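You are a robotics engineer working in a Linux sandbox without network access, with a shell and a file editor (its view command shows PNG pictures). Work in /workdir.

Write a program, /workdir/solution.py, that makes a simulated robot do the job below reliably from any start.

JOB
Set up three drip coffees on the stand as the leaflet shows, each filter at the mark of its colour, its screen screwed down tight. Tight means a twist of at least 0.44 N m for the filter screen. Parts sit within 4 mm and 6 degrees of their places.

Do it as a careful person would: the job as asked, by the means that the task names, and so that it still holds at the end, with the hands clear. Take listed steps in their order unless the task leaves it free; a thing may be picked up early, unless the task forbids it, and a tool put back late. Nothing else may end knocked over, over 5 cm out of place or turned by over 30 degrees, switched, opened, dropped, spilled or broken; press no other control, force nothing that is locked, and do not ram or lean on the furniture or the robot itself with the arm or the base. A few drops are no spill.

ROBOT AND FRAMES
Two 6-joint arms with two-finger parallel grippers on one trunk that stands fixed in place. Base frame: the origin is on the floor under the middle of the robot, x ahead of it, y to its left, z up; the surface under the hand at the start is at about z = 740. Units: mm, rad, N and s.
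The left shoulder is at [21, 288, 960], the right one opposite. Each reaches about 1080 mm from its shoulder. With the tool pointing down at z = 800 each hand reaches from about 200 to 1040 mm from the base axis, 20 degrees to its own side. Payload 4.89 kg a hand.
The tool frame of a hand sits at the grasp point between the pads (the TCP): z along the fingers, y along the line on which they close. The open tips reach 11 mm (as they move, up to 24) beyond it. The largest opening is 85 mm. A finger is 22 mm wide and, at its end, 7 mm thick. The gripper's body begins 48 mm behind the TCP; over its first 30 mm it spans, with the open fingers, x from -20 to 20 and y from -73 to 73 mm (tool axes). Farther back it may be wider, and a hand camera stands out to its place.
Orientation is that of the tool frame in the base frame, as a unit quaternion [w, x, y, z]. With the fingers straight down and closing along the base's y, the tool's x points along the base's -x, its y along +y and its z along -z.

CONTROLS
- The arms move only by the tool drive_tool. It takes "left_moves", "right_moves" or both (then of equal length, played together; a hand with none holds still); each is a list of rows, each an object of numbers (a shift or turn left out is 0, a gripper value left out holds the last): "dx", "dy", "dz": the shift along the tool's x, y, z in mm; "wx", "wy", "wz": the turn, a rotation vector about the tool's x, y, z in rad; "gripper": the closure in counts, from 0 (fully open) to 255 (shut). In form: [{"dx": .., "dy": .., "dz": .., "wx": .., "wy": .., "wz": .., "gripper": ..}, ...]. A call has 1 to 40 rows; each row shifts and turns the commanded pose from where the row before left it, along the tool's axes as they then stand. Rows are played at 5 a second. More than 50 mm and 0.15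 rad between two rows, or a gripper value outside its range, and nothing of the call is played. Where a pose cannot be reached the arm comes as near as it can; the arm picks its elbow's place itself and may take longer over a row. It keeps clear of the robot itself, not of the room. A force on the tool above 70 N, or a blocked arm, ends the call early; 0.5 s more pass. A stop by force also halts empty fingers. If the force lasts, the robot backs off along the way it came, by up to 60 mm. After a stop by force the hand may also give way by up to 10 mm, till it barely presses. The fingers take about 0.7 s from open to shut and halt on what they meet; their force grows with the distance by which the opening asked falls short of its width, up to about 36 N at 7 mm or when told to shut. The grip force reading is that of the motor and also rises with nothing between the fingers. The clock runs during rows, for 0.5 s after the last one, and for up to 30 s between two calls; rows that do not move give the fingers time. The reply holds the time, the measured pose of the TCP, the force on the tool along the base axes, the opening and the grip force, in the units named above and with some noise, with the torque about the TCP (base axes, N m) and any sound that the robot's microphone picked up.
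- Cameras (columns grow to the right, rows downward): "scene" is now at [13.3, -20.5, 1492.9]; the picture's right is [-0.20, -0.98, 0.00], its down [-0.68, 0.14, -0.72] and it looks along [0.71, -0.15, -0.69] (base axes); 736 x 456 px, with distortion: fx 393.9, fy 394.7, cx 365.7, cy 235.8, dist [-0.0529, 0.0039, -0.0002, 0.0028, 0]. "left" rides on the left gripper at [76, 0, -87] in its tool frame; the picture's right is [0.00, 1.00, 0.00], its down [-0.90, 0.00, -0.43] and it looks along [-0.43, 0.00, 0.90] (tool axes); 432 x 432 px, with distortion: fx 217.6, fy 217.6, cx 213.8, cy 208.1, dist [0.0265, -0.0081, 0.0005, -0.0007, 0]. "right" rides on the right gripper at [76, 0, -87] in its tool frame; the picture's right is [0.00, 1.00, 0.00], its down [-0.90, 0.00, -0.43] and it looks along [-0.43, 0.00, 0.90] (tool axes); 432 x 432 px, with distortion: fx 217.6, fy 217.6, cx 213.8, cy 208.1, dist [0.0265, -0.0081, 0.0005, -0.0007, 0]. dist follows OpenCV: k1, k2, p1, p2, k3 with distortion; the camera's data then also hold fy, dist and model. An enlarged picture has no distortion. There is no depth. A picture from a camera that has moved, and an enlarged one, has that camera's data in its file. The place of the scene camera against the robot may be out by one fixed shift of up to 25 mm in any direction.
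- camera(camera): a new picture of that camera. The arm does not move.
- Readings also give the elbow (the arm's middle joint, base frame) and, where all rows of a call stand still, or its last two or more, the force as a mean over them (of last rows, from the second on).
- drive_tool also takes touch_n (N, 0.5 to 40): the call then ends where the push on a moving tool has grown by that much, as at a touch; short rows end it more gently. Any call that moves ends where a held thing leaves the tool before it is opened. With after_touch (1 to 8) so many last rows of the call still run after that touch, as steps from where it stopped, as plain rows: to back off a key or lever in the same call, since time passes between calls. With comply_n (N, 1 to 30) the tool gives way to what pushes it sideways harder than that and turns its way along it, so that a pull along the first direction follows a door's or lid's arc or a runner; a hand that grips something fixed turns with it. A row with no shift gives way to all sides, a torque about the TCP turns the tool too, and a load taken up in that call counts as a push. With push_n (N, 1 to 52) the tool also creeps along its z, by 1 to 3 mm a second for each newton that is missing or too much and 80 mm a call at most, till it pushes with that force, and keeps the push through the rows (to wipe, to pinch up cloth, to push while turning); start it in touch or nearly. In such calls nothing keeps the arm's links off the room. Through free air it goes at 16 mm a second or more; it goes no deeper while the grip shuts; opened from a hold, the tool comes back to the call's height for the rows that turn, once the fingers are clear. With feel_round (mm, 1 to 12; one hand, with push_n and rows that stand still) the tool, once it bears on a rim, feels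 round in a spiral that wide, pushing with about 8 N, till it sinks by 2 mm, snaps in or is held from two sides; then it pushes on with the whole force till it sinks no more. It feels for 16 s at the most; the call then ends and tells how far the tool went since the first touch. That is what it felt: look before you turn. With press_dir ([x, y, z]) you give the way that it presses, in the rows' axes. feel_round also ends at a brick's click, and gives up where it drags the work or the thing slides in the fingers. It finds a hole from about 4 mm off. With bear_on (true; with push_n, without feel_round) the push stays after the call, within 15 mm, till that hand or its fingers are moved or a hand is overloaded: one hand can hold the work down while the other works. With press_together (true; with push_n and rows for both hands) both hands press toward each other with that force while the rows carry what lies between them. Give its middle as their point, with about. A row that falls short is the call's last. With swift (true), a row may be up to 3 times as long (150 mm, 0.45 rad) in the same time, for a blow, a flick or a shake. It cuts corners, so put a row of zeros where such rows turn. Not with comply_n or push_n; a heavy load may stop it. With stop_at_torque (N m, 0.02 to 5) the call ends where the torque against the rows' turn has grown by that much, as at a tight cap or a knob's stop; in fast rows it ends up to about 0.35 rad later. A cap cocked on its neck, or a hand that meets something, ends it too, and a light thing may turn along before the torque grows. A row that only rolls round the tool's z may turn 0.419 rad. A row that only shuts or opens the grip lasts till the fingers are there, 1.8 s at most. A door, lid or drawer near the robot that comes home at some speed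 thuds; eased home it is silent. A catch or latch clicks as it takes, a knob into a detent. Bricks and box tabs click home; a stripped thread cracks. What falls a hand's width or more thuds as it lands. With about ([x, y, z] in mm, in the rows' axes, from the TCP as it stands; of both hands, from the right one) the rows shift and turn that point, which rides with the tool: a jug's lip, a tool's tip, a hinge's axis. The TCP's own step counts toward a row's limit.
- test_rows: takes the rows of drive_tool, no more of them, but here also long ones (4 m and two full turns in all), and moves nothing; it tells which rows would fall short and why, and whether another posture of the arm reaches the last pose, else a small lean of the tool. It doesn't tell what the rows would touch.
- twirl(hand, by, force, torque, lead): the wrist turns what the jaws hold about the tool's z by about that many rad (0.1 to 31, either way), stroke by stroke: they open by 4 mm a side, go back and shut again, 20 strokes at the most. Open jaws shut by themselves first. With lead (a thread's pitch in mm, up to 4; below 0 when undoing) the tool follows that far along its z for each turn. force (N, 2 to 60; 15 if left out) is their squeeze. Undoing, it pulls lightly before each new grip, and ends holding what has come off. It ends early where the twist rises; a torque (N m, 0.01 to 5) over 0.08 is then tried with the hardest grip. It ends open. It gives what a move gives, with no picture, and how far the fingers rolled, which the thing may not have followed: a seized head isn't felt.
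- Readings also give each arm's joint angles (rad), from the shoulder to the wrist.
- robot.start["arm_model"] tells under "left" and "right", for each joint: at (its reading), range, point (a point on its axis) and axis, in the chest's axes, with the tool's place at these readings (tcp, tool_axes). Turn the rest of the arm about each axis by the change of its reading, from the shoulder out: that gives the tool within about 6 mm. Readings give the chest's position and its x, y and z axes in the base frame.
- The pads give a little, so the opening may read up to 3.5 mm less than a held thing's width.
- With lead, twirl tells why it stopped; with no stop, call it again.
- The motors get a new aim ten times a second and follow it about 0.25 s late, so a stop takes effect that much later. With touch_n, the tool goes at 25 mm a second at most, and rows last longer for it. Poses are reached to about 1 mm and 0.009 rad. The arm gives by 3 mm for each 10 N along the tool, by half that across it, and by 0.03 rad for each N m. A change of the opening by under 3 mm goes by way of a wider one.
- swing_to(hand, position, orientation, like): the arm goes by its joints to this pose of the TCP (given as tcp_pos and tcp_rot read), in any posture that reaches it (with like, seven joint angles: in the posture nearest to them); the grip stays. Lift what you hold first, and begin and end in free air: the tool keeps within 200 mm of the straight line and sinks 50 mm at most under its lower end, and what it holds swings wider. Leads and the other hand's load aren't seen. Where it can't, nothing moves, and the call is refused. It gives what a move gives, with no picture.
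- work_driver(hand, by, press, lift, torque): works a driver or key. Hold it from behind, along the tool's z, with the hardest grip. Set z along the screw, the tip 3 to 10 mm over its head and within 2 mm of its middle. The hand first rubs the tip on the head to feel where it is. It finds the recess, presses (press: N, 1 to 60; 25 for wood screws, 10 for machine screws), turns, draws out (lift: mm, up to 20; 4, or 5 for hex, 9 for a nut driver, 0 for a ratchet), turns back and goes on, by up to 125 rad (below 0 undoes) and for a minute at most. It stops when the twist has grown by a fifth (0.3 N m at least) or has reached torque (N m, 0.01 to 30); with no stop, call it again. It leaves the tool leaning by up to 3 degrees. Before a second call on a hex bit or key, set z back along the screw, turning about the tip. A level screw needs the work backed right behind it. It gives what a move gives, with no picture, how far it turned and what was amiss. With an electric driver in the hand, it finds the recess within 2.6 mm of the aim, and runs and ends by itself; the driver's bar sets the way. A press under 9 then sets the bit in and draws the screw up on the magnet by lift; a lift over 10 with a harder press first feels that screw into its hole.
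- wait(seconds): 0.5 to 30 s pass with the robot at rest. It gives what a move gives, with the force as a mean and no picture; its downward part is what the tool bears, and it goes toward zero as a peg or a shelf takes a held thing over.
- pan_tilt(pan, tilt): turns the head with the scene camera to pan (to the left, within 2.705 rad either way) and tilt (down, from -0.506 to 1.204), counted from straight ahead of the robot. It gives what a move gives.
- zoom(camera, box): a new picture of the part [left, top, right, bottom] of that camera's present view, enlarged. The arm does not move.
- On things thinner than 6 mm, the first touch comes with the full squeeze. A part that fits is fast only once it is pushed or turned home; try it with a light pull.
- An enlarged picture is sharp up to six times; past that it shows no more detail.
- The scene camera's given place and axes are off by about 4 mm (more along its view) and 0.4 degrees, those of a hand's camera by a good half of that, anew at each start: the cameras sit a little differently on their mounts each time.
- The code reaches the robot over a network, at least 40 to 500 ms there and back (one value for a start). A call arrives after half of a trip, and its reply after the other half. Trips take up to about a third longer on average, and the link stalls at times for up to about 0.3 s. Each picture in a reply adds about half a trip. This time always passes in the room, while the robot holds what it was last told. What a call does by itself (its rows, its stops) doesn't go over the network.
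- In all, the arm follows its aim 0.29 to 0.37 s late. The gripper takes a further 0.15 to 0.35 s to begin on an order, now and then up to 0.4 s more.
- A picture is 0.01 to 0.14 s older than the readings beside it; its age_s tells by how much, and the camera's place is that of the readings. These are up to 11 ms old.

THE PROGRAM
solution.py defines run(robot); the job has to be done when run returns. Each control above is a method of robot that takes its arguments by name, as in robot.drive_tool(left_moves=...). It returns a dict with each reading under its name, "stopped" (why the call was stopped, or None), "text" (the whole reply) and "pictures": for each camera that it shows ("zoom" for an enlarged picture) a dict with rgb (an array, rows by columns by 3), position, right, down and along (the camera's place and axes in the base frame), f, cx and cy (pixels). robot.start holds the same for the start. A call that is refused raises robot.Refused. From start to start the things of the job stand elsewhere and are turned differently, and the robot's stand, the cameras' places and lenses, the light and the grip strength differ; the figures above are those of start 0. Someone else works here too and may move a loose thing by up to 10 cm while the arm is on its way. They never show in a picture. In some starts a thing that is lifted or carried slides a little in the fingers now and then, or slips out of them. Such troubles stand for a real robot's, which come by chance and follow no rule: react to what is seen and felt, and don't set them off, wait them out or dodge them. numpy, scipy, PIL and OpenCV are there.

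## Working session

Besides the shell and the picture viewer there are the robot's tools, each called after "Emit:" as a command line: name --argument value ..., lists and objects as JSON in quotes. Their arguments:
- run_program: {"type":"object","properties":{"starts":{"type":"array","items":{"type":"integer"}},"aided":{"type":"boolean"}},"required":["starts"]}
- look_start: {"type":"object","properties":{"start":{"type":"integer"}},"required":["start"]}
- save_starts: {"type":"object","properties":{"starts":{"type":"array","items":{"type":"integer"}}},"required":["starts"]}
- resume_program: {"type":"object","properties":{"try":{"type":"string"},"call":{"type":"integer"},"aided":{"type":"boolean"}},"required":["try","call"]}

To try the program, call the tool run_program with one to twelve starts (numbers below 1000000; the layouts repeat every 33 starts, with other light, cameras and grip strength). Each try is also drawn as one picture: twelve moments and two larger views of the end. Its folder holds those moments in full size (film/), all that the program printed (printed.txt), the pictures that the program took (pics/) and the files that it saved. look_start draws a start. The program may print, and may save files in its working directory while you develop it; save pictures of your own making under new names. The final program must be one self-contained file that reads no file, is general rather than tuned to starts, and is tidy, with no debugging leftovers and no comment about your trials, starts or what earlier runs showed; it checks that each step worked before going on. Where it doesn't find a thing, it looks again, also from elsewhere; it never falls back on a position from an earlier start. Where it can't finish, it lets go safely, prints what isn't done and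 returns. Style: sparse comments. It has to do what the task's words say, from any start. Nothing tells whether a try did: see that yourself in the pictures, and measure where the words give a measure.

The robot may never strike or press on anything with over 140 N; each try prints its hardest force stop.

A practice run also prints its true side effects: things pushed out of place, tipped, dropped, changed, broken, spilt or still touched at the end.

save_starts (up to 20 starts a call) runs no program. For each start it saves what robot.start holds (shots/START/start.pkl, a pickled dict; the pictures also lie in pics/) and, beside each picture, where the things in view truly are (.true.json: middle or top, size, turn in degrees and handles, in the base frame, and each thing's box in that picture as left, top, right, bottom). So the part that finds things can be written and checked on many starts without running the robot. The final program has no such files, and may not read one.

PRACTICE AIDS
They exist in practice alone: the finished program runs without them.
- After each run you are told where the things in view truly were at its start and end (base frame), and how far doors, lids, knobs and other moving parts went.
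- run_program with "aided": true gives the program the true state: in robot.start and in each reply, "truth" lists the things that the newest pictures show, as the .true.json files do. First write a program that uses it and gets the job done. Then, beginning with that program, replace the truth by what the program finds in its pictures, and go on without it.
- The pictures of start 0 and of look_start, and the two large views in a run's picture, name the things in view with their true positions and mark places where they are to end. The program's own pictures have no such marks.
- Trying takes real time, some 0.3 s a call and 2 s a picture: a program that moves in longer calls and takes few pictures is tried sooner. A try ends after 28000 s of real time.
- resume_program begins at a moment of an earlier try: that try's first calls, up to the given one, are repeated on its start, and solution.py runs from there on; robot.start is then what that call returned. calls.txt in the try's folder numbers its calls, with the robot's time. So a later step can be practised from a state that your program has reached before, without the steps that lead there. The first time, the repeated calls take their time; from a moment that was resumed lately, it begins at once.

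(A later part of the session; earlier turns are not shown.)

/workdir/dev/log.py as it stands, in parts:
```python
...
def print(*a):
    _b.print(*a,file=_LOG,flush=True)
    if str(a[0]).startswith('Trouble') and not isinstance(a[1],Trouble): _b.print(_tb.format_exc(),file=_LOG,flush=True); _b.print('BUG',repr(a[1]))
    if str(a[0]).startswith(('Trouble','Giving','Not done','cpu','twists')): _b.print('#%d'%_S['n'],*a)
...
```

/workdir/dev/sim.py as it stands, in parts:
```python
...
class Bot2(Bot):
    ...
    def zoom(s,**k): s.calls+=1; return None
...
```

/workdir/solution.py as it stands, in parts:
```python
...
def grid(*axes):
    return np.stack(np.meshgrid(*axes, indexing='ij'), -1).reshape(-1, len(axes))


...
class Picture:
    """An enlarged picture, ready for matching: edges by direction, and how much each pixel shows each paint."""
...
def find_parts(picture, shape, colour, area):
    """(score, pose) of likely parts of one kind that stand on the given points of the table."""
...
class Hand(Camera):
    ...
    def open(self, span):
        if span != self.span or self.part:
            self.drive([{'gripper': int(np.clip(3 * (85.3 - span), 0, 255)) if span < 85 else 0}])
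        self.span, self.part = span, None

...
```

```bash
cd /workdir && sed -n 1,400p src/f_job.py
```

```text
# ---------------------------------------------------------------- the job

SURE = 0.42
CERTAIN = 0.56
PUSH = 62.0
TIGHT, AMPLY_TIGHT = 0.47, 0.6


class Job:
    def __init__(self, robot):
        self.room, self.head = Room(), Head(robot)
        readings = dict(robot.start)
        self.hands = {side: Hand(robot, side, readings) for side in SIDES}
        self.phantoms, self.twists, self.tried = [], ([], [], []), ([], [], [])
        self.begun, self.stand_moves, self.setbacks = False, 0, 0

    # ---- getting about

    def travel(self, hand, position, rotation, skip=(), alone=True):
        other = next(other for other in self.hands.values() if other is not hand)
        if alone:
            self.park(other)
        with self.room.minding(arm_balls(other.side, other.position, other.rotation, other.balls())):
            path = self.room.route(hand.side, (hand.position, hand.rotation), (position, rotation), hand.balls(), skip)
        if path is None:
            raise NoWay(f'no free way for the {hand.side} hand')
        if stopped := hand.follow(*path):
            raise Trouble(stopped)
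        if norm(hand.position - position) > 4 or norm(turn_vector(rotation @ hand.rotation.T)) > 0.02:
            hand.glide(position, rotation)
        if norm(hand.position - position) > 8:
            raise Trouble(f'the {hand.side} hand did not get there')

    def park(self, hand):
        place = PARKED[hand.side]
        if norm(hand.position - place) < 15:
            return
        if self.room.table is None:
            return hand.glide(place, tool(np.pi), 40)
        for _ in range(4):
            with suppress(NoWay):
                return self.travel(hand, place, tool(np.pi), alone=False)
            if hand.position[2] < 1050:
                hand.glide(hand.position + 60 * UP - 30 * hand.rotation[:, 2])
        hand.swing_home()

    def viewpoint(self, hand, point, distance, roll=None):
        """(cost, position, rotation) of the best pose from which a hand's camera looks at a point."""
        rotations = np.concatenate([tool(HEADINGS, lean) for lean in LEANS[:6]])
        positions = point - rotations @ (CAMERA + distance * CAMERA_AXES[:, 2])
        spare, rolls, gap = self.room.judge(hand.side, positions, rotations, hand.balls())
        costs = strain(spare, rolls, gap - 15) + 6 * np.repeat(LEANS[:6], len(HEADINGS))
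        best = np.argmin(costs if roll is None else costs + 8 * np.abs(rolls - roll))
        return costs[best], positions[best], rotations[best]

    def go_and_look(self, point, distance, roll=None):
        """Brings the handier hand's camera to look at a point; gives that hand, or None."""
        views = {hand: self.viewpoint(hand, point, distance, roll) for hand in self.hands.values()}
        for hand, (cost, position, rotation) in sorted(views.items(), key=lambda item: item[1][0]):
            if cost < NEVER:
                with suppress(NoWay):
                    self.travel(hand, position, rotation)
                    return hand
        return None

    # ---- seeing

    def survey(self):
        """Finds the stand, the furniture and the loose parts with the head camera."""
        for hand in self.hands.values():
            self.park(hand)
        room, (wide, *thirds) = self.room, self.head.overview()
        xs, ys, height = np.arange(560, 1100, 8), np.arange(-700, 500, 8), TABLE + 12
        for picture in thirds[1], thirds[0], thirds[2]:
            score, stand = find_rigid(picture, STAND, xs, ys[picture.shows(grid([830], ys, [height]), 30)], height,
                                      np.arange(0, 360, 5), 6.0, FLAT + (0, 0, 15 * (room.stand is None), 0, 0, 0))
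            if score > SURE:
                break
        if room.stand is None:
            if score < SURE:
                raise Trouble('the stand is not to be seen')
            self.head.correct((height - stand[2]) * UP)
            room.stand = np.r_[stand[:2], height, stand[3:]]
            self.read_marks(picture)
            room.table = find_rigid(wide, TABLE_TOP, np.arange(500, 760, 6), np.arange(-350, 150, 6), TABLE,
                                    np.arange(-6, 7, 1.5), 6.0)[1]
        elif score > SURE and norm(room.wells(stand) - room.wells()).max() > 8:
            room.move_stand(stand)
        room.leaflet = find_rigid(wide, LEAFLET, np.arange(850, 1250, 10), np.arange(-500, 300, 10), TABLE,
                                  np.arange(-42, 43, 3), 8.0)[1]
        boards = [find_rigid(wide, BOARD, xs, room.table[1] + side * np.arange(80, 480, 8), TABLE + 4,
                             np.arange(-45, 46, 3), 7.0) for side in (1, -1)]
        room.boards = [pose for score, pose in boards if score > 0.3]
        self.note_parts(thirds, room.table[:2] + (340, 0), 800)
        if self.begun:
            self.hunt(self.head, thirds, room.table[:2] + (340, 0), 800)

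    def read_marks(self, picture):
        stand = self.room.stand
        u, v = np.int32(picture.project(stand[:3] + np.array(MARKS) @ spin(stand[5]).T) + 0.5).T
        shares = picture.paints[:len(COLOURS), v, u].mean(1).T
        self.room.marks = [COLOURS[i] for i in linear_sum_assignment(-shares)[1]]

    def missing(self):
        """(shape, colour) of each part that has no known place."""
        wanted = [(shape, colour if shape in TINTED else 'tint') for shape in STEPS for colour in COLOURS]
        for part in self.room.parts + [hand.part for hand in self.hands.values() if hand.part]:
            wanted.remove(part.kind)
        return wanted

    def note_parts(self, pictures, centre, radius):
        """Looks for parts that stand round a point of the table, and brings their places up to date."""
        room = self.room
        area = room.area(4, centre, radius)
        area = area[room.off_stand(area) > 5]
        near = [part for part in room.loose() if part.resting and norm(part.pose[:2] - centre) < radius + 110]
        new = [] if self.begun else self.missing()
        wanted = [part.kind for part in near] + new
        sights = [(score, Part(*kind, pose)) for picture in pictures for kind in dict.fromkeys(wanted)
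                  for score, pose in find_parts(picture, *kind, area) if score > SURE]
        seen, others = [], [part for part in room.parts if part not in near]
        for _, part in sorted(sights, key=lambda sight: -sight[0]):
            if part.kind in wanted and not any(part.overlaps(other) for other in seen + others):
                wanted.remove(part.kind)
                seen.append(part)
        for kind in dict.fromkeys(part.kind for part in seen):
            known, found = ([part for part in parts if part.kind == kind] for parts in (near, seen))
            cost = np.array([[min(norm(part.pose[:2] - other.pose[:2]), 300) for other in known]
                             + [130] * new.count(kind) for part in found])
            for i, j in zip(*linear_sum_assignment(cost)):
                if j >= len(known):
                    room.parts.append(found[i])
                elif cost[i, j] < 130:
                    known[j].pose = found[i].pose

    def locate(self, camera, kind, pose):
        """(score, pose) of a part that lies any way up near a pose, from a closer look."""
        picture = camera.close_up(kind[0], pose, 30)
        return best_of(find_fallen(picture, *kind, self.room.supports(4, pose[:2], 36), 1, 10))

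    def hunt(self, camera, pictures, centre, radius):
        """Looks for missing parts that may lie any way up, also on the stand."""
        room = self.room
        supports = room.supports(6, centre, radius)
        fingers = np.concatenate([place_balls(hand.balls()[hand.balls()[:, 3] < 10], hand.position, hand.rotation)
                                  for hand in self.hands.values()])
        for kind in self.missing():
            def rate(score, pose):
                if (pose is None or camera.hidden(pose[:3], fingers)
                        or any(Part(*kind, pose).overlaps(other) for other in room.parts)):
                    return -1
                return score - 0.15 * sum(norm(pose[:3] - spot) < 25 for spot in self.phantoms)

            leads = [lead for picture in pictures for lead in find_fallen(picture, *kind, supports, 12, 2)]
            leads = [lead for lead in sorted(leads, key=lambda lead: -rate(*lead))[:5] if rate(*lead) > 0.2]
            score, pose = best_of((rate(*sight), sight[1]) for sight in
                                  (self.locate(camera, kind, pose) for _, pose in leads))
            if score > max(SURE, CERTAIN - 0.05 * (self.setbacks - 1)):
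                room.parts.append(Part(*kind, pose))
                self.adopt(room.parts[-1])

    def adopt(self, part):
        """A part that has come down right on its seat counts as set."""
        for well in self.room.open_wells(part):
            seat = self.room.seat(part.shape, well)
            if norm(part.pose[:3] - seat[:3]) < 14 and norm(part.pose[3:]) < 0.3 and self.setbacks < 4:
                part.pose, part.well = seat, well

    def search(self):
        """Looks over the table with the hand cameras for parts that the head does not see."""
        room = self.room
        for point in [room.stand[:3], *(room.table[:3] + grid([150, 430], [-420, -140, 140, 420], [20]))]:
            hand = self.go_and_look(point, 340) if self.missing() else None
            if hand:
                pictures = [hand.picture(point, 230)]
                self.note_parts(pictures, point[:2], 230)
                if self.begun:
                    self.hunt(hand, pictures, point[:2], 230)

    def calibrate(self):
        """Each hand looks at the stand from several sides; that also shows how far off the head camera is."""
        room, stands = self.room, []
        for hand in self.hands.values():
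            pictures = []
            for roll, distance in ((0, 330), (1.3, 230), (2.6, 330), (-1.5, 260)):
                cost, position, rotation = self.viewpoint(hand, room.stand[:3], distance, roll)
                if cost < NEVER:
                    with suppress(NoWay):
                        self.travel(hand, position, rotation)
                        pictures.append(hand.picture(room.stand[:3], 165))
            hand.mount, stand = calibrate(pictures, room.stand)
            stands.append(stand)
        stand = np.r_[np.mean(stands, 0)[:5], stands[0][5]]
        shift = stand[:3] - room.stand[:3]
        self.head.correct(shift)
        room.stand = stand
        for pose in [room.table, room.leaflet] + room.boards + [part.pose for part in room.parts]:
            pose[:3] += shift

    def confirm(self, hand, part):
        """Measures a loose part from close by, and forgets it if it is not there."""
        picture = hand.close_up(part.shape, part.pose)
        score, pose = refine(picture, part, part.pose, LOOSE)
        level, upright = refine(picture, part, pose_of(pose[:3]), LEVEL)
        if level > score - 0.02 and not part.fallen:
            score, pose = level, upright
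        if score < CERTAIN:
            other, elsewhere = self.locate(hand, part.kind, part.pose)
            score, pose = best_of([(score, pose), (other - 0.06, elsewhere)])
        if score < SURE:
            self.room.parts.remove(part)
            self.phantoms.append(part.pose[:3])
            raise Trouble(f'the {part} is not where it was')
        part.pose = pose

    def seated(self, hand, part, leeway):
        """Tells whether a part of a stack is seen level on its seat, and notes just where."""
        filled = part.shape is CUP and len(self.room.stack(part.well)) > 3
        model, seat = Part(CUP_WITH_SCREEN, part.colour, part.pose) if filled else part, part.pose
        picture = hand.close_up(part.shape, seat)
        level, upright = refine(picture, model, seat, STANDING)
        if level < max(0.25, refine(picture, model, seat, LOOSE)[0] - 0.12) or norm(upright[:2] - seat[:2]) > leeway:
            return False
        part.pose = pose_of(np.r_[upright[:2], seat[2]])
        return True

    def review(self):
        """Looks at the top of each stack. A part that sits right from none of three sides is taken for loose."""
        room = self.room
        for top in [stack[-1] for stack in map(room.stack, range(3)) if stack and stack[-1].shape is not SCREEN]:
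            doubts = 0
            for roll in (None, 1.5, -1.5):
                hand = self.go_and_look(top.pose[:3], 200, roll)
                if hand and self.seated(hand, top, 4):
                    break
                doubts += bool(hand)
            if doubts == 3:
                top.well = None
                self.confirm(hand, top)
                raise Trouble(f'the {top} does not sit right')

    def sight_stand(self, hand, x, reach, colour='tint'):
        """Measures the stand by the piece of it that is near a place along its length."""
        stand = self.room.stand
        picture = hand.picture(stand[:3] + spin(stand[5]) @ (x, 0, 12), reach + 25)
        near = np.arange(-12, 13, 3)
        poses = stand + grid(near, near, [0], [0], [0], [-0.04, 0, 0.04])
        score, pose = picture.best_fit(STAND.piece(x, reach), poses, stand, SHIFTED, colour)
        if score < 0.3:
            raise Trouble('the stand is not where it was')
        self.room.move_stand(pose)

    # ---- taking and setting down

    def pick(self, hand, part, grip, heading):
        """Takes a part and lifts it. Gives False if a closer look calls for another plan."""
        room = self.room
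        planned, rotation = grip.taking(part.pose, heading)
        hand.open(grip.opening)
        self.travel(hand, planned - BACK * rotation[:, 2], rotation)
        if part.resting:
            self.note_parts([hand.picture(part.pose[:3], 170)], part.pose[:2], 150)
        if norm(grip.taking(part.pose, heading)[0] - planned) > 30:
            return False
        self.confirm(hand, part)
        position, rotation = grip.taking(part.pose, heading)
        stops = position - np.outer((0, BACK / 2, BACK), rotation[:, 2])
        spare, _, gap = room.judge(hand.side, stops, np.array([rotation] * 3), hand_balls(grip.opening), [part])
        if spare.min() < 2 or gap.min() < 2 or norm(stops[-1] - hand.position) > 45:
            return False
        above = position - grip.approach * rotation[:, 2]
        hand.glide(above, rotation)
        if grip.opening - grip.width < 10:
            hand.aim(np.zeros(3), above)
        if hand.feel(hand.position + (position - above), 4) or not hand.close(grip.width):
            hand.open(grip.opening)
            hand.back_off()
            raise Trouble(f'the fingers missed the {part}')
        room.parts.remove(part)
        middle = (part.pose[:3] - hand.position) @ hand.rotation
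        hand.part, hand.grip = part, grip
        hand.held = middle * (1, 0, 1), unit(axis_of(part.pose) @ hand.rotation * (1, 0, 1))
        hand.glide(hand.position + 30 * UP, step=12)
        hand.check_hold()
        return True

    @staticmethod
    def inspect(hand):
        """Sees how the part sits in the fingers. One that has turned there has to be set down and taken anew."""
        part, position, rotation = hand.part, hand.position, hand.rotation
        expected = pose_of(position + rotation @ hand.held[0], rotation @ hand.held[1])
        pinch = position + (tip_length(hand.span) - 7) * rotation[:, 2]
        score, pose = find_held(hand.close_up(part.shape, expected), part, expected, pinch, rotation[:, 1])
        if score > 0.35:
            hand.held = (pose[:3] - position) @ rotation, axis_of(pose) @ rotation
        middle, axis = hand.held
        lean = np.arctan2(axis[0], -axis[2])
        if abs(lean - hand.grip.lean) > 0.25:
            hand.grip = Grip(part.shape, lean, True, middle)
            raise Trouble(f'the {part} has turned in the fingers')

    def lower(self, hand, target, rim, leeway):
        """Brings the held part's foot level down on a target, past a rim so high above it; tells if it got there."""
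        self.inspect(hand)
        foot, rotation = hand.foot(), swing(hand.rotation @ hand.held[1], UP) @ hand.rotation

        def height():
            return (hand.position + hand.rotation @ foot - target)[2]

        start = target + (rim + 3) * UP - rotation @ foot
        hand.glide(start, rotation, 12)
        hand.aim(foot, target)
        touched = rim > 8 and hand.feel(hand.position + (8.5 - height()) * UP)
        if not touched:
            hand.aim(foot, target)
            touched = hand.feel(hand.position - (height() + leeway + 3) * UP, 3, step=1.6)
        hand.check_hold()
        if touched and height() < leeway:
            return True
        hand.glide(start + 10 * UP, step=12)
        return False

    def place(self, hand, heading, goal, well=None):
        """Sets the held part down at a pose: on a well's stack, or on a free spot."""
        room, part, grip = self.room, hand.part, hand.grip
        position, rotation = grip.setting(goal, heading)
        self.travel(hand, position + spin(heading) @ grip.lookout, rotation)
        if not grip.broad:
            self.inspect(hand)
        stack = [] if well is None else room.stack(well)
        if well is None:
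            self.note_parts([hand.picture(goal[:3], 150)], goal[:2], 130)
            if any(norm(other.pose[:2] - goal[:2]) < other.shape.radius + part.shape.radius + 10
                   for other in room.parts):
                raise Trouble('the free spot is taken')
        elif not stack:
            self.sight_stand(hand, WELLS[well, 0], 70, room.marks[well])
        elif not self.seated(hand, stack[:3][-1], 9) and not self.setbacks:
            raise Trouble(f'the seat of the {part} is not where it was')
        goal = goal if well is None else room.seat(part.shape, well)
        target = goal[:3] - part.shape.height / 2 * UP
        tops = [under.pose[2] + under.shape.height / 2 for under in stack]
        rim = 3 if well is None else max(tops + [TABLE + 24]) - target[2]
        self.travel(hand, grip.setting(goal, heading)[0] + (rim + 15) * UP, rotation)
        if grip.broad:
            hand.feel(hand.position - 30 * UP, 3)
        elif not any(self.lower(hand, target + nudge, rim, 9 if well is None else 1.8)
                     for nudge in np.r_[np.zeros((2, 3)), ring(1.0, 0, 4)]):
            raise Trouble(f'the {part} does not go home')
        if well is not None and part.shape is not SCREEN:
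            # Each seat has about a millimetre of play; it is used to keep the stack over its well.
            off = (room.wells()[well] - target) * (1, 1, 0)
            hand.aim(hand.foot(), target + off / max(norm(off), 1))
        part.pose, part.well = goal.copy(), well
        room.parts.append(part)
        hand.open(min(85, hand.span + 10))
        hand.back_off()
        if well is None:
            self.confirm(hand, part)
        elif part.shape is not SCREEN and not self.seated(hand, part, 3.5):
            raise Trouble(f'the {part} may not sit right')

    def carry(self, part, plans, goal, well=None):
        """Follows the first of the (cost, side, grip, heading, heading) plans that has a free way."""
        first = self.setbacks // 2 * 3 % len(plans)
        for _, side, grip, take, give in plans[first:] + plans[:first]:
            (p0, r0), (p1, r1) = grip.taking(part.pose, take), grip.setting(goal, give)
            if self.room.route(side, (p0 + 30 * UP, r0), (p1 + spin(give) @ grip.lookout, r1), grip.balls, [part]):
                try:
                    taken = self.pick(self.hands[side], part, grip, take)
                except NoWay:
                    continue
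                if taken:
                    self.place(self.hands[side], give, goal, well)
                return
        raise NoWay(f'no free way for the {part}')

    def costs(self, part, pose, setting, skip=()):
        choices = grips(part.shape, part.fallen)
        return {side: grip_costs(self.room, side, choices, pose, [part, *skip], setting) for side in SIDES}

    @staticmethod
    def least(costs):
        return min(cost.min() for cost, _ in costs.values())

    @staticmethod
    def plans(part, take, give):
        return sorted(((cost, side, *rest) for side in SIDES
                       for cost, *rest in transfers(grips(part.shape, part.fallen), take[side], give[side])),
                      key=lambda plan: plan[0])

    def detour(self, part, near, onward=None):
        """(cost, plans, spot) for moving a part to a free spot, from which it may have to go on."""
        take, options = self.costs(part, part.pose, False), [(NEVER, [], None)]
        for rank, spot in enumerate(free_spots(self.room, part, near)):
            first = self.plans(part, take, self.costs(part, spot, True))
            second = self.plans(part, self.costs(part, spot, False), onward) if first and onward else [(0,)]
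            if first and second:
```

```bash
cd /workdir && sed -n 400,702p src/f_job.py
```

```text
            if first and second:
                options.append((first[0][0] + second[0][0] + 0.2 * rank, first, spot))
        return min(options, key=lambda option: option[0])

    def make_way(self, point, works):
        """Moves aside a loose part near the point, without which the thing to be done works; tells if there is one."""
        room = self.room
        near = sorted(room.loose(), key=lambda part: norm(part.pose[:2] - point))
        for skip in [[part] for part in near[:6]] + [near[:count] for count in range(2, len(near) + 1)]:
            for part in skip if works(skip) else ():
                aside = room.table[:2] + (170, np.copysign(380, part.pose[1] - room.stand[1]))
                _, plans, spot = self.detour(part, aside)
                if plans:
                    self.carry(part, plans, spot)
                    return True
        return False

    def uncover(self, part, pose, setting, seat=()):
        """Clears the way for taking a part, or for setting it down."""
        def works(skip):
            return part not in skip and self.least(self.costs(part, pose, setting, [*seat, *skip])) < NEVER

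        if not self.make_way(pose[:2], works):
            raise Trouble(f'there is no room or reach to move the {part}')

    def put_right(self, part):
        """Stands a part that has fallen over, or lies on the stand, on a free spot."""
        near = self.room.table[0] + 130, part.pose[1]
        _, plans, spot = self.detour(part, near)
        if plans:
            return self.carry(part, plans, spot)
        hand = self.go_and_look(part.pose[:3], 200, (None, 1.5, -1.5)[self.setbacks % 3])
        if hand:
            self.confirm(hand, part)
        if self.least(self.costs(part, part.pose, False)) >= NEVER:
            self.uncover(part, part.pose, False)
        elif not self.detour(part, near)[1]:
            raise Trouble(f'the {part} cannot be stood up')

    def add_one(self, shape):
        """Brings one more part of this shape to its stack, or at least nearer to it."""
        room = self.room
        pairs = [(part, well) for part in room.loose() if part.shape is shape for well in room.open_wells(part)]
        if not pairs:
            raise Trouble(f'a {shape.name} is missing')
        takes = {part: self.costs(part, part.pose, False) for part in dict(pairs)}
        seats = [room.stack(well)[2:3] + room.stack(well)[-1:] for well in range(3)]
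        gives = {well: self.costs(part, room.seat(shape, well), True, seats[well])
                 for well, part in {well: part for part, well in pairs}.items()}

        def rank(option):
            """Far wells come first, so that no hand has to reach over a finished one."""
            plans, part, well = option
            if not plans:
                return NEVER + self.least(takes[part])
            return plans[0][0] - norm(room.wells()[well, :2] - ARM_BASE[:2] * (1, SIDES[plans[0][1]])) / 15

        plans, part, well = min(((self.plans(part, takes[part], gives[well]), part, well) for part, well in pairs),
                                key=rank)
        direct = plans[0][0] if plans else NEVER
        if direct > 20 or self.setbacks > 3:
            cost, first, spot = self.detour(part, (room.table[0] + 70, room.stand[1]), gives[well])
            if first and (cost + 2 < direct or self.setbacks > 3):
                return self.carry(part, first, spot)
        if plans:
            self.carry(part, plans, room.seat(shape, well), well)
        elif self.least(gives[well]) < NEVER:
            self.uncover(part, part.pose, False)
        else:
            self.uncover(part, room.seat(shape, well), True, seats[well])

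    # ---- the stand

    def bring_stand(self):
        """Shifts the empty stand, by the web between two wells, to where both hands can work on every well."""
        room = self.room
        for limit in (15, 19, 26):
            goal = stand_move(room, limit)
            if goal is not None:
                break
            if self.make_way(room.stand[:2], lambda skip: stand_move(room, limit, skip) is not None):
                return
        else:
            raise Trouble('there is no room to work on the stand')
        self.stand_moves += 1

        def web(stand, x, rise):
            return stand[:3] + spin(stand[5]) @ (x, 8, 21.5 + rise)

        options = []
        for side, x, quarter in product(SIDES, (-47, 47), (-np.pi / 2, np.pi / 2)):
            stops = [(web(pose, x, rise), tool(pose[5] + quarter))
                     for pose in (room.stand, goal) for rise in (16, BACK)]
            spare, roll, gap = room.judge(side, *map(np.array, zip(*stops)), hand_balls(62))
            options.append((strain(spare, roll, gap).max() + NEVER * (np.ptp(roll) > 2), side, x, quarter))
        cost, side, x, quarter = min(options)
        if cost >= NEVER:
            raise Trouble('the stand cannot be taken')
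        hand = self.hands[side]
        hand.open(62)
        self.travel(hand, web(room.stand, x, BACK), tool(room.stand[5] + quarter))
        self.sight_stand(hand, x, 100)
        hand.glide(web(room.stand, x, 16), tool(room.stand[5] + quarter))
        if not hand.feel(hand.position - 16 * UP) and hand.close(43):
            hand.glide(hand.position + 5 * UP)
            hand.move(np.r_[web(goal, x, 0)[:2], hand.position[2]], tool(goal[5] + quarter), step=4, touch_n=8)
            hand.feel(hand.position - 10 * UP, 8)
            angle = np.arctan2(hand.rotation[1, 0], hand.rotation[0, 0]) - quarter
            room.stand = np.r_[(hand.position - spin(angle) @ (x, 8, 0))[:2], room.stand[2:5], angle]
        hand.open(62)
        hand.glide(hand.position + (BACK + 30) * UP)
        self.sight_stand(hand, x, 100)

    # ---- screwing

    def tighten(self, well):
        """One hand holds the cup while the other screws the screen down."""
        room = self.room
        plan = screwing_plan(room, well, tried=self.tried[well])
        if plan is None:
            if not self.make_way(room.wells()[well, :2], lambda skip: screwing_plan(room, well, skip) is not None):
                raise Trouble('there is no room to screw the screen down')
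            return
        _, turner, holder, (position, rotation), stroke, deep = plan
        turner, holder, ahead = self.hands[turner], self.hands[holder], rotation[:, 2]
        cup, screen = room.stack(well)[2:]
        self.tried[well].append(ahead)
        turner.open(26)
        self.travel(turner, np.r_[cup.pose[:2], KNOB_HEIGHT + 20], tool(stroke[0]), [screen])
        holder.open(70)
        self.travel(holder, position - BACK * ahead, rotation, alone=False)
        try:
            holder.glide(position - 45 * ahead, rotation)
            holder.aim(np.zeros(3), position, ahead)
            if holder.feel(position, 5) or norm(holder.position - position) > 5:
                raise Trouble(f'the {holder.side} arm does not get to the {cup}')
            if not holder.close(56):
                raise Trouble(f'the fingers missed the {cup}')
            across = unit(holder.rotation[:2, 1])
            centre = cup.pose[:2] + ((holder.position[:2] - cup.pose[:2]) @ across) * across
            self.run_down(turner, centre, stroke, deep)
            self.twists[well].append(self.wrench(turner))
            screen.pose[2] = SEATS[SCREEN] - THREAD + SCREEN.height / 2
        finally:
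            turner.ease()
            turner.open(19)
            turner.move(np.r_[turner.position[:2], KNOB_HEIGHT + 20], step=12)
            holder.open(70)
            holder.back_off()
            self.park(holder)

    def run_down(self, hand, centre, stroke, deep):
        """Turns the knob stroke by stroke until it resists, and ends with the fingertips on the screen's disc."""
        def heading():
            angle = np.arctan2(hand.rotation[1, 0], hand.rotation[0, 0]) - stroke.mean()
            return stroke.mean() + (angle + np.pi) % (2 * np.pi) - np.pi

        def roll_to(goal):
            rows = int(abs(goal - heading()) / 0.4) + 1
            if reason := hand.drive([{'wz': (heading() - goal) / rows}] * rows):
                raise Trouble(reason)

        tips, turned, stalls, count = np.array([0, 0, 20.0]), 0.0, 0, int((stroke[0] - stroke[1]) / 0.2)
        while turned < 32 and stalls < 5:
            roll_to(stroke[0])
            hand.glide(np.r_[centre, KNOB_HEIGHT - min(1 + turned / 3.5, THREAD)], tool(stroke[0]), 8)
            hand.aim(tips, np.r_[centre, 0])
            if not hand.close(16):
                raise Trouble('the fingers missed the knob')
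            stopped = hand.drive([{'dz': 0.5}] + [{'wz': 0.2, 'dz': 0.057}] * count, stop_at_torque=0.15)
            turned += stroke[0] - heading()
            hand.open(19 if stopped else 24)
            if stopped:
                roll_to(deep)
                hand.aim(tips, np.r_[centre, 0])
                hand.feel(np.r_[hand.position[:2], DISC_HEIGHT - 4], 6)
                if hand.position[2] < DISC_HEIGHT + (4 if stalls and turned > 16 else 1.8):
                    return
                hand.glide(np.r_[hand.position[:2], KNOB_HEIGHT - 2], step=10)
                stalls += 1
        raise Trouble('the screen does not screw down')

    @staticmethod
    def wrench(hand):
        """Tightens the screen and gives the twist reached. The knob alone slips, so the tips bear on the disc too."""
        start, rotation, best = hand.position, hand.rotation, 0.0
        for attempt in range(4):
            if attempt:
                hand.glide(hand.position + 3 * UP)
                hand.glide(start + 3 * UP, rotation)
                hand.feel(start - 3 * UP, 6)
            if not hand.close(16):
                raise Trouble('the fingers missed the knob')
            twists = [0.0, 0.0]
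            for row in range(25):
                lack = PUSH - hand.push()
                if best > AMPLY_TIGHT or hand.drive([{'dz': min(0.22 * lack, 7), 'wz': 0.06 * (row > 2)}]):
                    break
                twists.append(hand.read('wrist_torque')[2])
                best = max(best, np.mean(twists[-3:]))
            hand.ease()
            hand.open(19)
            if best > AMPLY_TIGHT - 0.045 * (attempt + 1):
                break
        return best

    # ---- the whole

    def advance(self):
        """Takes the next step; tells whether there was one."""
        room = self.room
        depths = [len(room.stack(well)) for well in range(3)]
        strays = [part for part in room.loose() if part.fallen or room.off_stand(part.pose) < 0]
        unscrewed = [well for well, twists in enumerate(self.twists)
                     if depths[well] == 4 and max(twists, default=0) < TIGHT and len(twists) < 3]
        if strays:
            self.put_right(max(strays, key=lambda part: part.pose[2]))
        elif not any(depths) and self.stand_moves < 3 and not workable(room, room.stand, 19):
            self.bring_stand()
        elif unscrewed:
            self.tighten(unscrewed[0])
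        elif min(depths) < len(STEPS):
            self.add_one(STEPS[min(depths)])
        else:
            return False
        return True

    def set_aside(self, hand):
        """Puts what a hand still holds on a free spot, or failing that straight down."""
        part, options = hand.part, []
        roll = posture(hand.side, hand.position, hand.rotation)[1]
        for spot in free_spots(self.room, part, hand.position[:2]):
            cost, rolls = grip_costs(self.room, hand.side, [hand.grip], spot, [], True)
            cost = cost[0] + np.abs(rolls[0] - roll)
            options.append((cost.min(), HEADINGS[np.argmin(cost)], spot))
        for cost, heading, spot in sorted(options, key=lambda option: option[0]):
            if cost < NEVER:
                with suppress(NoWay):
                    return self.place(hand, heading, spot)
        hand.feel(np.r_[hand.position[:2], TABLE])
        hand.open(hand.grip.opening)
        hand.back_off()

    def empty_hands(self):
        for hand in self.hands.values():
            if hand.part and hand.holds():
                self.set_aside(hand)
            elif hand.part:
                hand.open(hand.grip.opening)

    def look_round(self):
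        self.survey()
        if not self.begun:
            self.calibrate()
        self.search()
        self.begun = True
        self.review()

    def work(self):
        mishaps, upset = 0, True
        for _ in range(120):
            try:
                if upset:
                    self.empty_hands()
                    self.look_round()
                    upset = False
                if not self.advance():
                    return self.review()
                self.setbacks = 0
            except Exception as trouble:
                print('Trouble:', trouble)
                mishaps, self.setbacks, upset = mishaps + 1, self.setbacks + 1, True
                if mishaps > 16 or self.setbacks > 6:
                    break
        print('Giving up.')

    def leave(self):
        for _ in range(2):
            try:
                self.empty_hands()
                for hand in self.hands.values():
                    self.park(hand)
                return
            except Exception as trouble:
                print('Trouble:', trouble)

    def report(self):
        for well, twists in enumerate(self.twists):
            twist = max(twists, default=0)
            undone = [shape.name for shape in STEPS[len(self.room.stack(well)):]]
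            if twist < TIGHT:
                undone.append('screwing the screen tight')
            if undone:
                print(f'Not done at well {well + 1}:', ', '.join(undone))
            else:
                print(f'Well {well + 1} is set up, its screen tightened with {twist:.2f} N m.')


def run(robot):
    job = Job(robot)
    job.work()
    job.leave()
    job.report()
```

View /workdir/runs/027_start30/film.png

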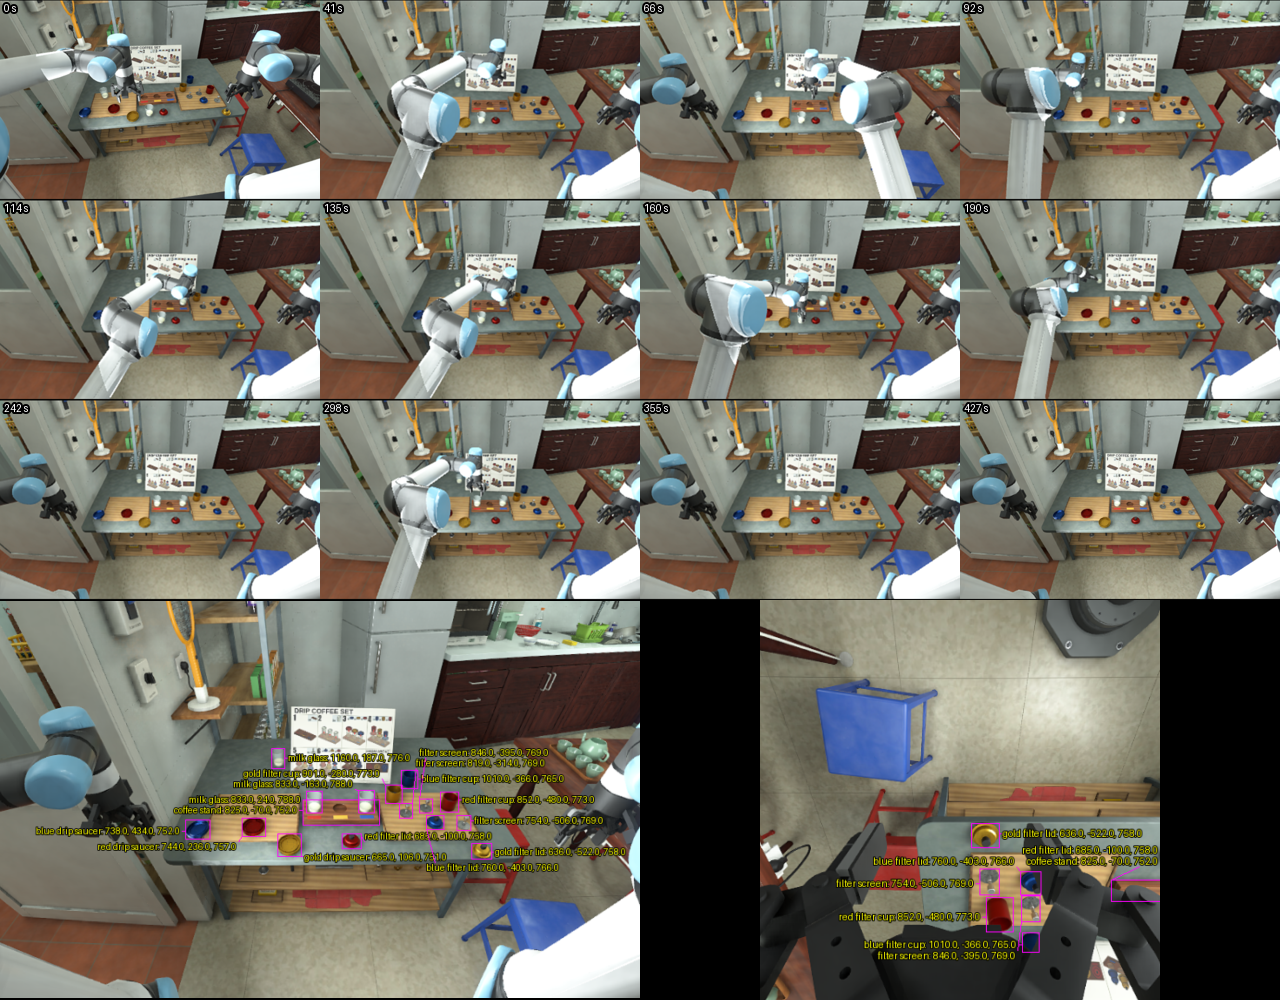

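View /workdir/runs/027_start30/pics/000_scene.png

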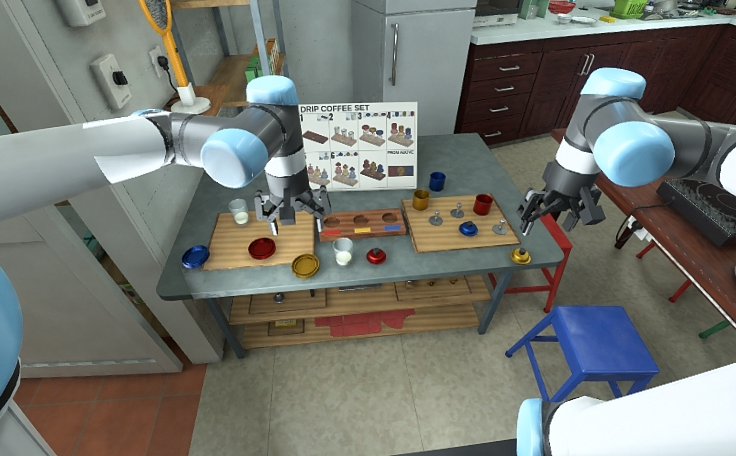

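```bash
cd /workdir && head -130 runs/027_start30/calls.txt | cut -c1-220; ls shots | tr '\n' ' '
```

```text
1 3.0 s drive_tool
2 5.1 s drive_tool
3 6.3 s pan_tilt
4 6.4 s zoom
5 7.0 s zoom
6 7.5 s zoom
7 7.9 s zoom
8 34.0 s drive_tool
9 34.1 s zoom
10 36.9 s drive_tool
11 37.1 s zoom
12 41.1 s drive_tool
13 41.2 s zoom
14 50.3 s drive_tool
15 52.2 s drive_tool
16 52.3 s zoom
17 58.8 s drive_tool
18 63.0 s drive_tool
19 63.2 s zoom
20 66.4 s drive_tool
21 66.6 s zoom
22 70.0 s drive_tool
23 70.2 s zoom
24 77.8 s drive_tool
25 77.9 s zoom
26 82.6 s drive_tool
27 86.8 s drive_tool
28 91.9 s drive_tool
29 92.0 s zoom
30 93.7 s zoom
31 95.8 s drive_tool
32 98.9 s drive_tool
33 101.2 s drive_tool
34 102.8 s drive_tool
35 106.9 s drive_tool
36 107.0 s zoom
37 109.0 s zoom
38 111.0 s drive_tool
39 111.2 s zoom
40 113.5 s drive_tool
41 114.7 s drive_tool
42 115.9 s drive_tool
43 117.2 s drive_tool
44 118.4 s drive_tool
45 119.7 s drive_tool
46 120.9 s drive_tool
47 122.1 s drive_tool
48 123.4 s drive_tool
49 124.6 s drive_tool
50 125.8 s drive_tool
51 127.1 s drive_tool
52 129.6 s drive_tool
53 130.9 s drive_tool
54 132.1 s drive_tool
55 133.3 s drive_tool
56 134.6 s drive_tool
57 135.8 s drive_tool
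58 137.2 s drive_tool
59 139.1 s drive_tool
60 139.2 s zoom
61 141.7 s drive_tool
62 150.6 s drive_tool
63 152.0 s drive_tool
64 152.2 s zoom
65 154.5 s zoom
66 157.0 s drive_tool
67 160.0 s drive_tool
68 162.6 s drive_tool
69 164.2 s drive_tool
70 166.7 s drive_tool
71 166.8 s zoom
72 168.2 s zoom
73 169.9 s drive_tool
74 170.1 s zoom
75 172.5 s drive_tool
76 173.8 s drive_tool
77 175.2 s drive_tool
78 176.5 s drive_tool
79 178.8 s drive_tool
80 180.1 s drive_tool
81 181.5 s drive_tool
82 183.3 s drive_tool
83 183.5 s zoom
84 186.0 s drive_tool
85 189.5 s drive_tool
86 189.6 s zoom
87 192.8 s drive_tool
88 194.9 s drive_tool
89 197.1 s drive_tool
90 204.2 s drive_tool
91 205.4 s pan_tilt
92 205.5 s zoom
93 205.9 s zoom
94 206.3 s zoom
95 206.7 s zoom
96 225.5 s drive_tool
97 226.8 s drive_tool
98 226.9 s zoom
99 231.7 s drive_tool
100 235.8 s drive_tool
101 235.9 s zoom
102 241.6 s drive_tool
103 242.7 s pan_tilt
104 242.9 s zoom
105 243.3 s zoom
106 243.7 s zoom
107 244.1 s zoom
108 262.6 s drive_tool
109 262.8 s zoom
110 267.5 s drive_tool
111 271.7 s drive_tool
112 271.8 s zoom
113 277.4 s drive_tool
114 278.6 s pan_tilt
115 278.7 s zoom
116 279.1 s zoom
117 279.5 s zoom
118 279.9 s zoom
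119 298.4 s drive_tool
120 298.5 s zoom
121 303.3 s drive_tool
122 307.5 s drive_tool
123 307.6 s zoom
124 313.3 s drive_tool
125 314.4 s pan_tilt
126 314.6 s zoom
127 315.0 s zoom
128 315.4 s zoom
129 315.8 s zoom
130 336.4 s drive_tool
0 1 10 11 12 13 14 15 16 17 18 19 2 3 4 5 6 7 8 9 
```

```bash
cd /workdir && export OMP_NUM_THREADS=1 OPENBLAS_NUM_THREADS=1 && ls runs/027_start30/pics/*.png | tr '\n' ' '; python3 - <<'E'
import json,numpy as np
from PIL import Image
import solution as S
import glob
def load(f):
    d=json.load(open(f.replace('.png','.json'))); d['rgb']=np.array(Image.open(f).convert('RGB')); return d
for f in sorted(glob.glob('runs/027_start30/pics/*zoom.png'))[:32]:
    d=load(f)
    try: p=S.Picture(d)
    except Exception as e:
        print(f,d.keys()); break
    area=S.grid(np.arange(900,1250,4),np.arange(50,350,4))
    try: r=S.find_parts(p,S.GLASS,'tint',area)
    except Exception as e: r=[]
    print(f[-12:],np.round(d['position']),[(round(s,2),np.round(q[:3]).tolist()) for s,q in r if s>0.42])
E
```

```text
runs/027_start30/pics/000_left.png runs/027_start30/pics/000_right.png runs/027_start30/pics/000_scene.png runs/027_start30/pics/005_zoom.png runs/027_start30/pics/006_zoom.png runs/027_start30/pics/007_zoom.png runs/027_start30/pics/008_zoom.png runs/027_start30/pics/011_zoom.png runs/027_start30/pics/013_zoom.png runs/027_start30/pics/016_zoom.png runs/027_start30/pics/020_zoom.png runs/027_start30/pics/024_zoom.png runs/027_start30/pics/027_zoom.png runs/027_start30/pics/029_zoom.png runs/027_start30/pics/032_zoom.png runs/027_start30/pics/037_zoom.png runs/027_start30/pics/039_zoom.png runs/027_start30/pics/047_zoom.png runs/027_start30/pics/048_zoom.png runs/027_start30/pics/050_zoom.png runs/027_start30/pics/075_zoom.png runs/027_start30/pics/080_zoom.png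 runs/027_start30/pics/081_zoom.png runs/027_start30/pics/088_zoom.png runs/027_start30/pics/089_zoom.png runs/027_start30/pics/092_zoom.png runs/027_start30/pics/102_zoom.png runs/027_start30/pics/105_zoom.png runs/027_start30/pics/113_zoom.png runs/027_start30/pics/114_zoom.png runs/027_start30/pics/115_zoom.png runs/027_start30/pics/116_zoom.png runs/027_start30/pics/120_zoom.png runs/027_start30/pics/123_zoom.png runs/027_start30/pics/127_zoom.png runs/027_start30/pics/128_zoom.png runs/027_start30/pics/129_zoom.png runs/027_start30/pics/130_zoom.png runs/027_start30/pics/133_zoom.png runs/027_start30/pics/136_zoom.png runs/027_start30/pics/140_zoom.png runs/027_start30/pics/141_zoom.png runs/027_start30/pics/142_zoom.png runs/027_start30/pics/143_zoom.png runs/027_start30/pics/146_zoom.png runs/027_start30/pics/149_zoom.png runs/027_start30/pics/153_zoom.png runs/027_start30/pics/154_zoom.png runs/027_start30/pics/155_zoom.png runs/027_start30/pics/156_zoom.png runs/027_start30/pics/159_zoom.png runs/027_start30/pics/163_zoom.png runs/027_start30/pics/167_zoom.png runs/027_start30/pics/168_zoom.png runs/027_start30/pics/169_zoom.png runs/027_start30/pics/170_zoom.png runs/027_start30/pics/173_zoom.png runs/027_start30/pics/176_zoom.png runs/027_start30/pics/179_zoom.png runs/027_start30/pics/180_zoom.png runs/027_start30/pics/181_zoom.png runs/027_start30/pics/182_zoom.png runs/027_start30/pics/185_zoom.png runs/027_start30/pics/189_zoom.png 005_zoom.png [  18.   -0. 1497.] [(np.float64(0.53), [905.0, 313.0, 781.0]), (np.float64(0.56), [1111.0, 187.0, 781.0])]
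006_zoom.png [  18.   -0. 1497.] [(np.float64(0.69), [1108.0, 186.0, 781.0]), (np.float64(0.64), [901.0, 312.0, 782.0])]
007_zoom.png [  18.   -0. 1497.] [(np.float64(0.67), [1109.0, 187.0, 781.0])]
008_zoom.png [  18.   -0. 1497.] []
011_zoom.png [ 703.  -11. 1050.] []
013_zoom.png [828.  18. 961.] []
016_zoom.png [ 856.  -82. 1079.] []
020_zoom.png [ 832.  -60. 1011.] []
024_zoom.png [ 692. -119. 1053.] []
027_zoom.png [780.   4. 961.] []
029_zoom.png [ 888.  -19. 1072.] []
032_zoom.png [ 855. -188.  986.] []
037_zoom.png [903. 332. 975.] [(np.float64(0.48), [896.0, 318.0, 784.0])]
039_zoom.png [903. 332. 975.] [(np.float64(0.55), [896.0, 314.0, 784.0])]
047_zoom.png [ 816. -162. 1015.] []
048_zoom.png [ 816. -162. 1016.] []
050_zoom.png [ 870. -165.  951.] []
075_zoom.png [ 847. -162.  983.] []
080_zoom.png [698. -78. 960.] []
081_zoom.png [698. -78. 960.] []
088_zoom.png [843. -20. 995.] []
089_zoom.png [843. -20. 995.] []
092_zoom.png [851. -49. 927.] []
102_zoom.png [852. -47. 965.] []
105_zoom.png [1041.  229.  969.] [(np.float64(0.64), [1160.0, 186.0, 774.0])]
113_zoom.png [  18.   -0. 1497.] [(np.float64(0.49), [1170.0, 180.0, 781.0])]
114_zoom.png [  18.   -0. 1497.] [(np.float64(0.69), [1166.0, 179.0, 781.0])]
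115_zoom.png [  18.   -0. 1497.] [(np.float64(0.64), [1166.0, 179.0, 781.0])]
116_zoom.png [  18.   -0. 1497.] []
120_zoom.png [758.  68. 968.] []
123_zoom.png [ 749. -185.  972.] []
127_zoom.png [  18.   -0. 1497.] [(np.float64(0.49), [1169.0, 180.0, 781.0])]
```

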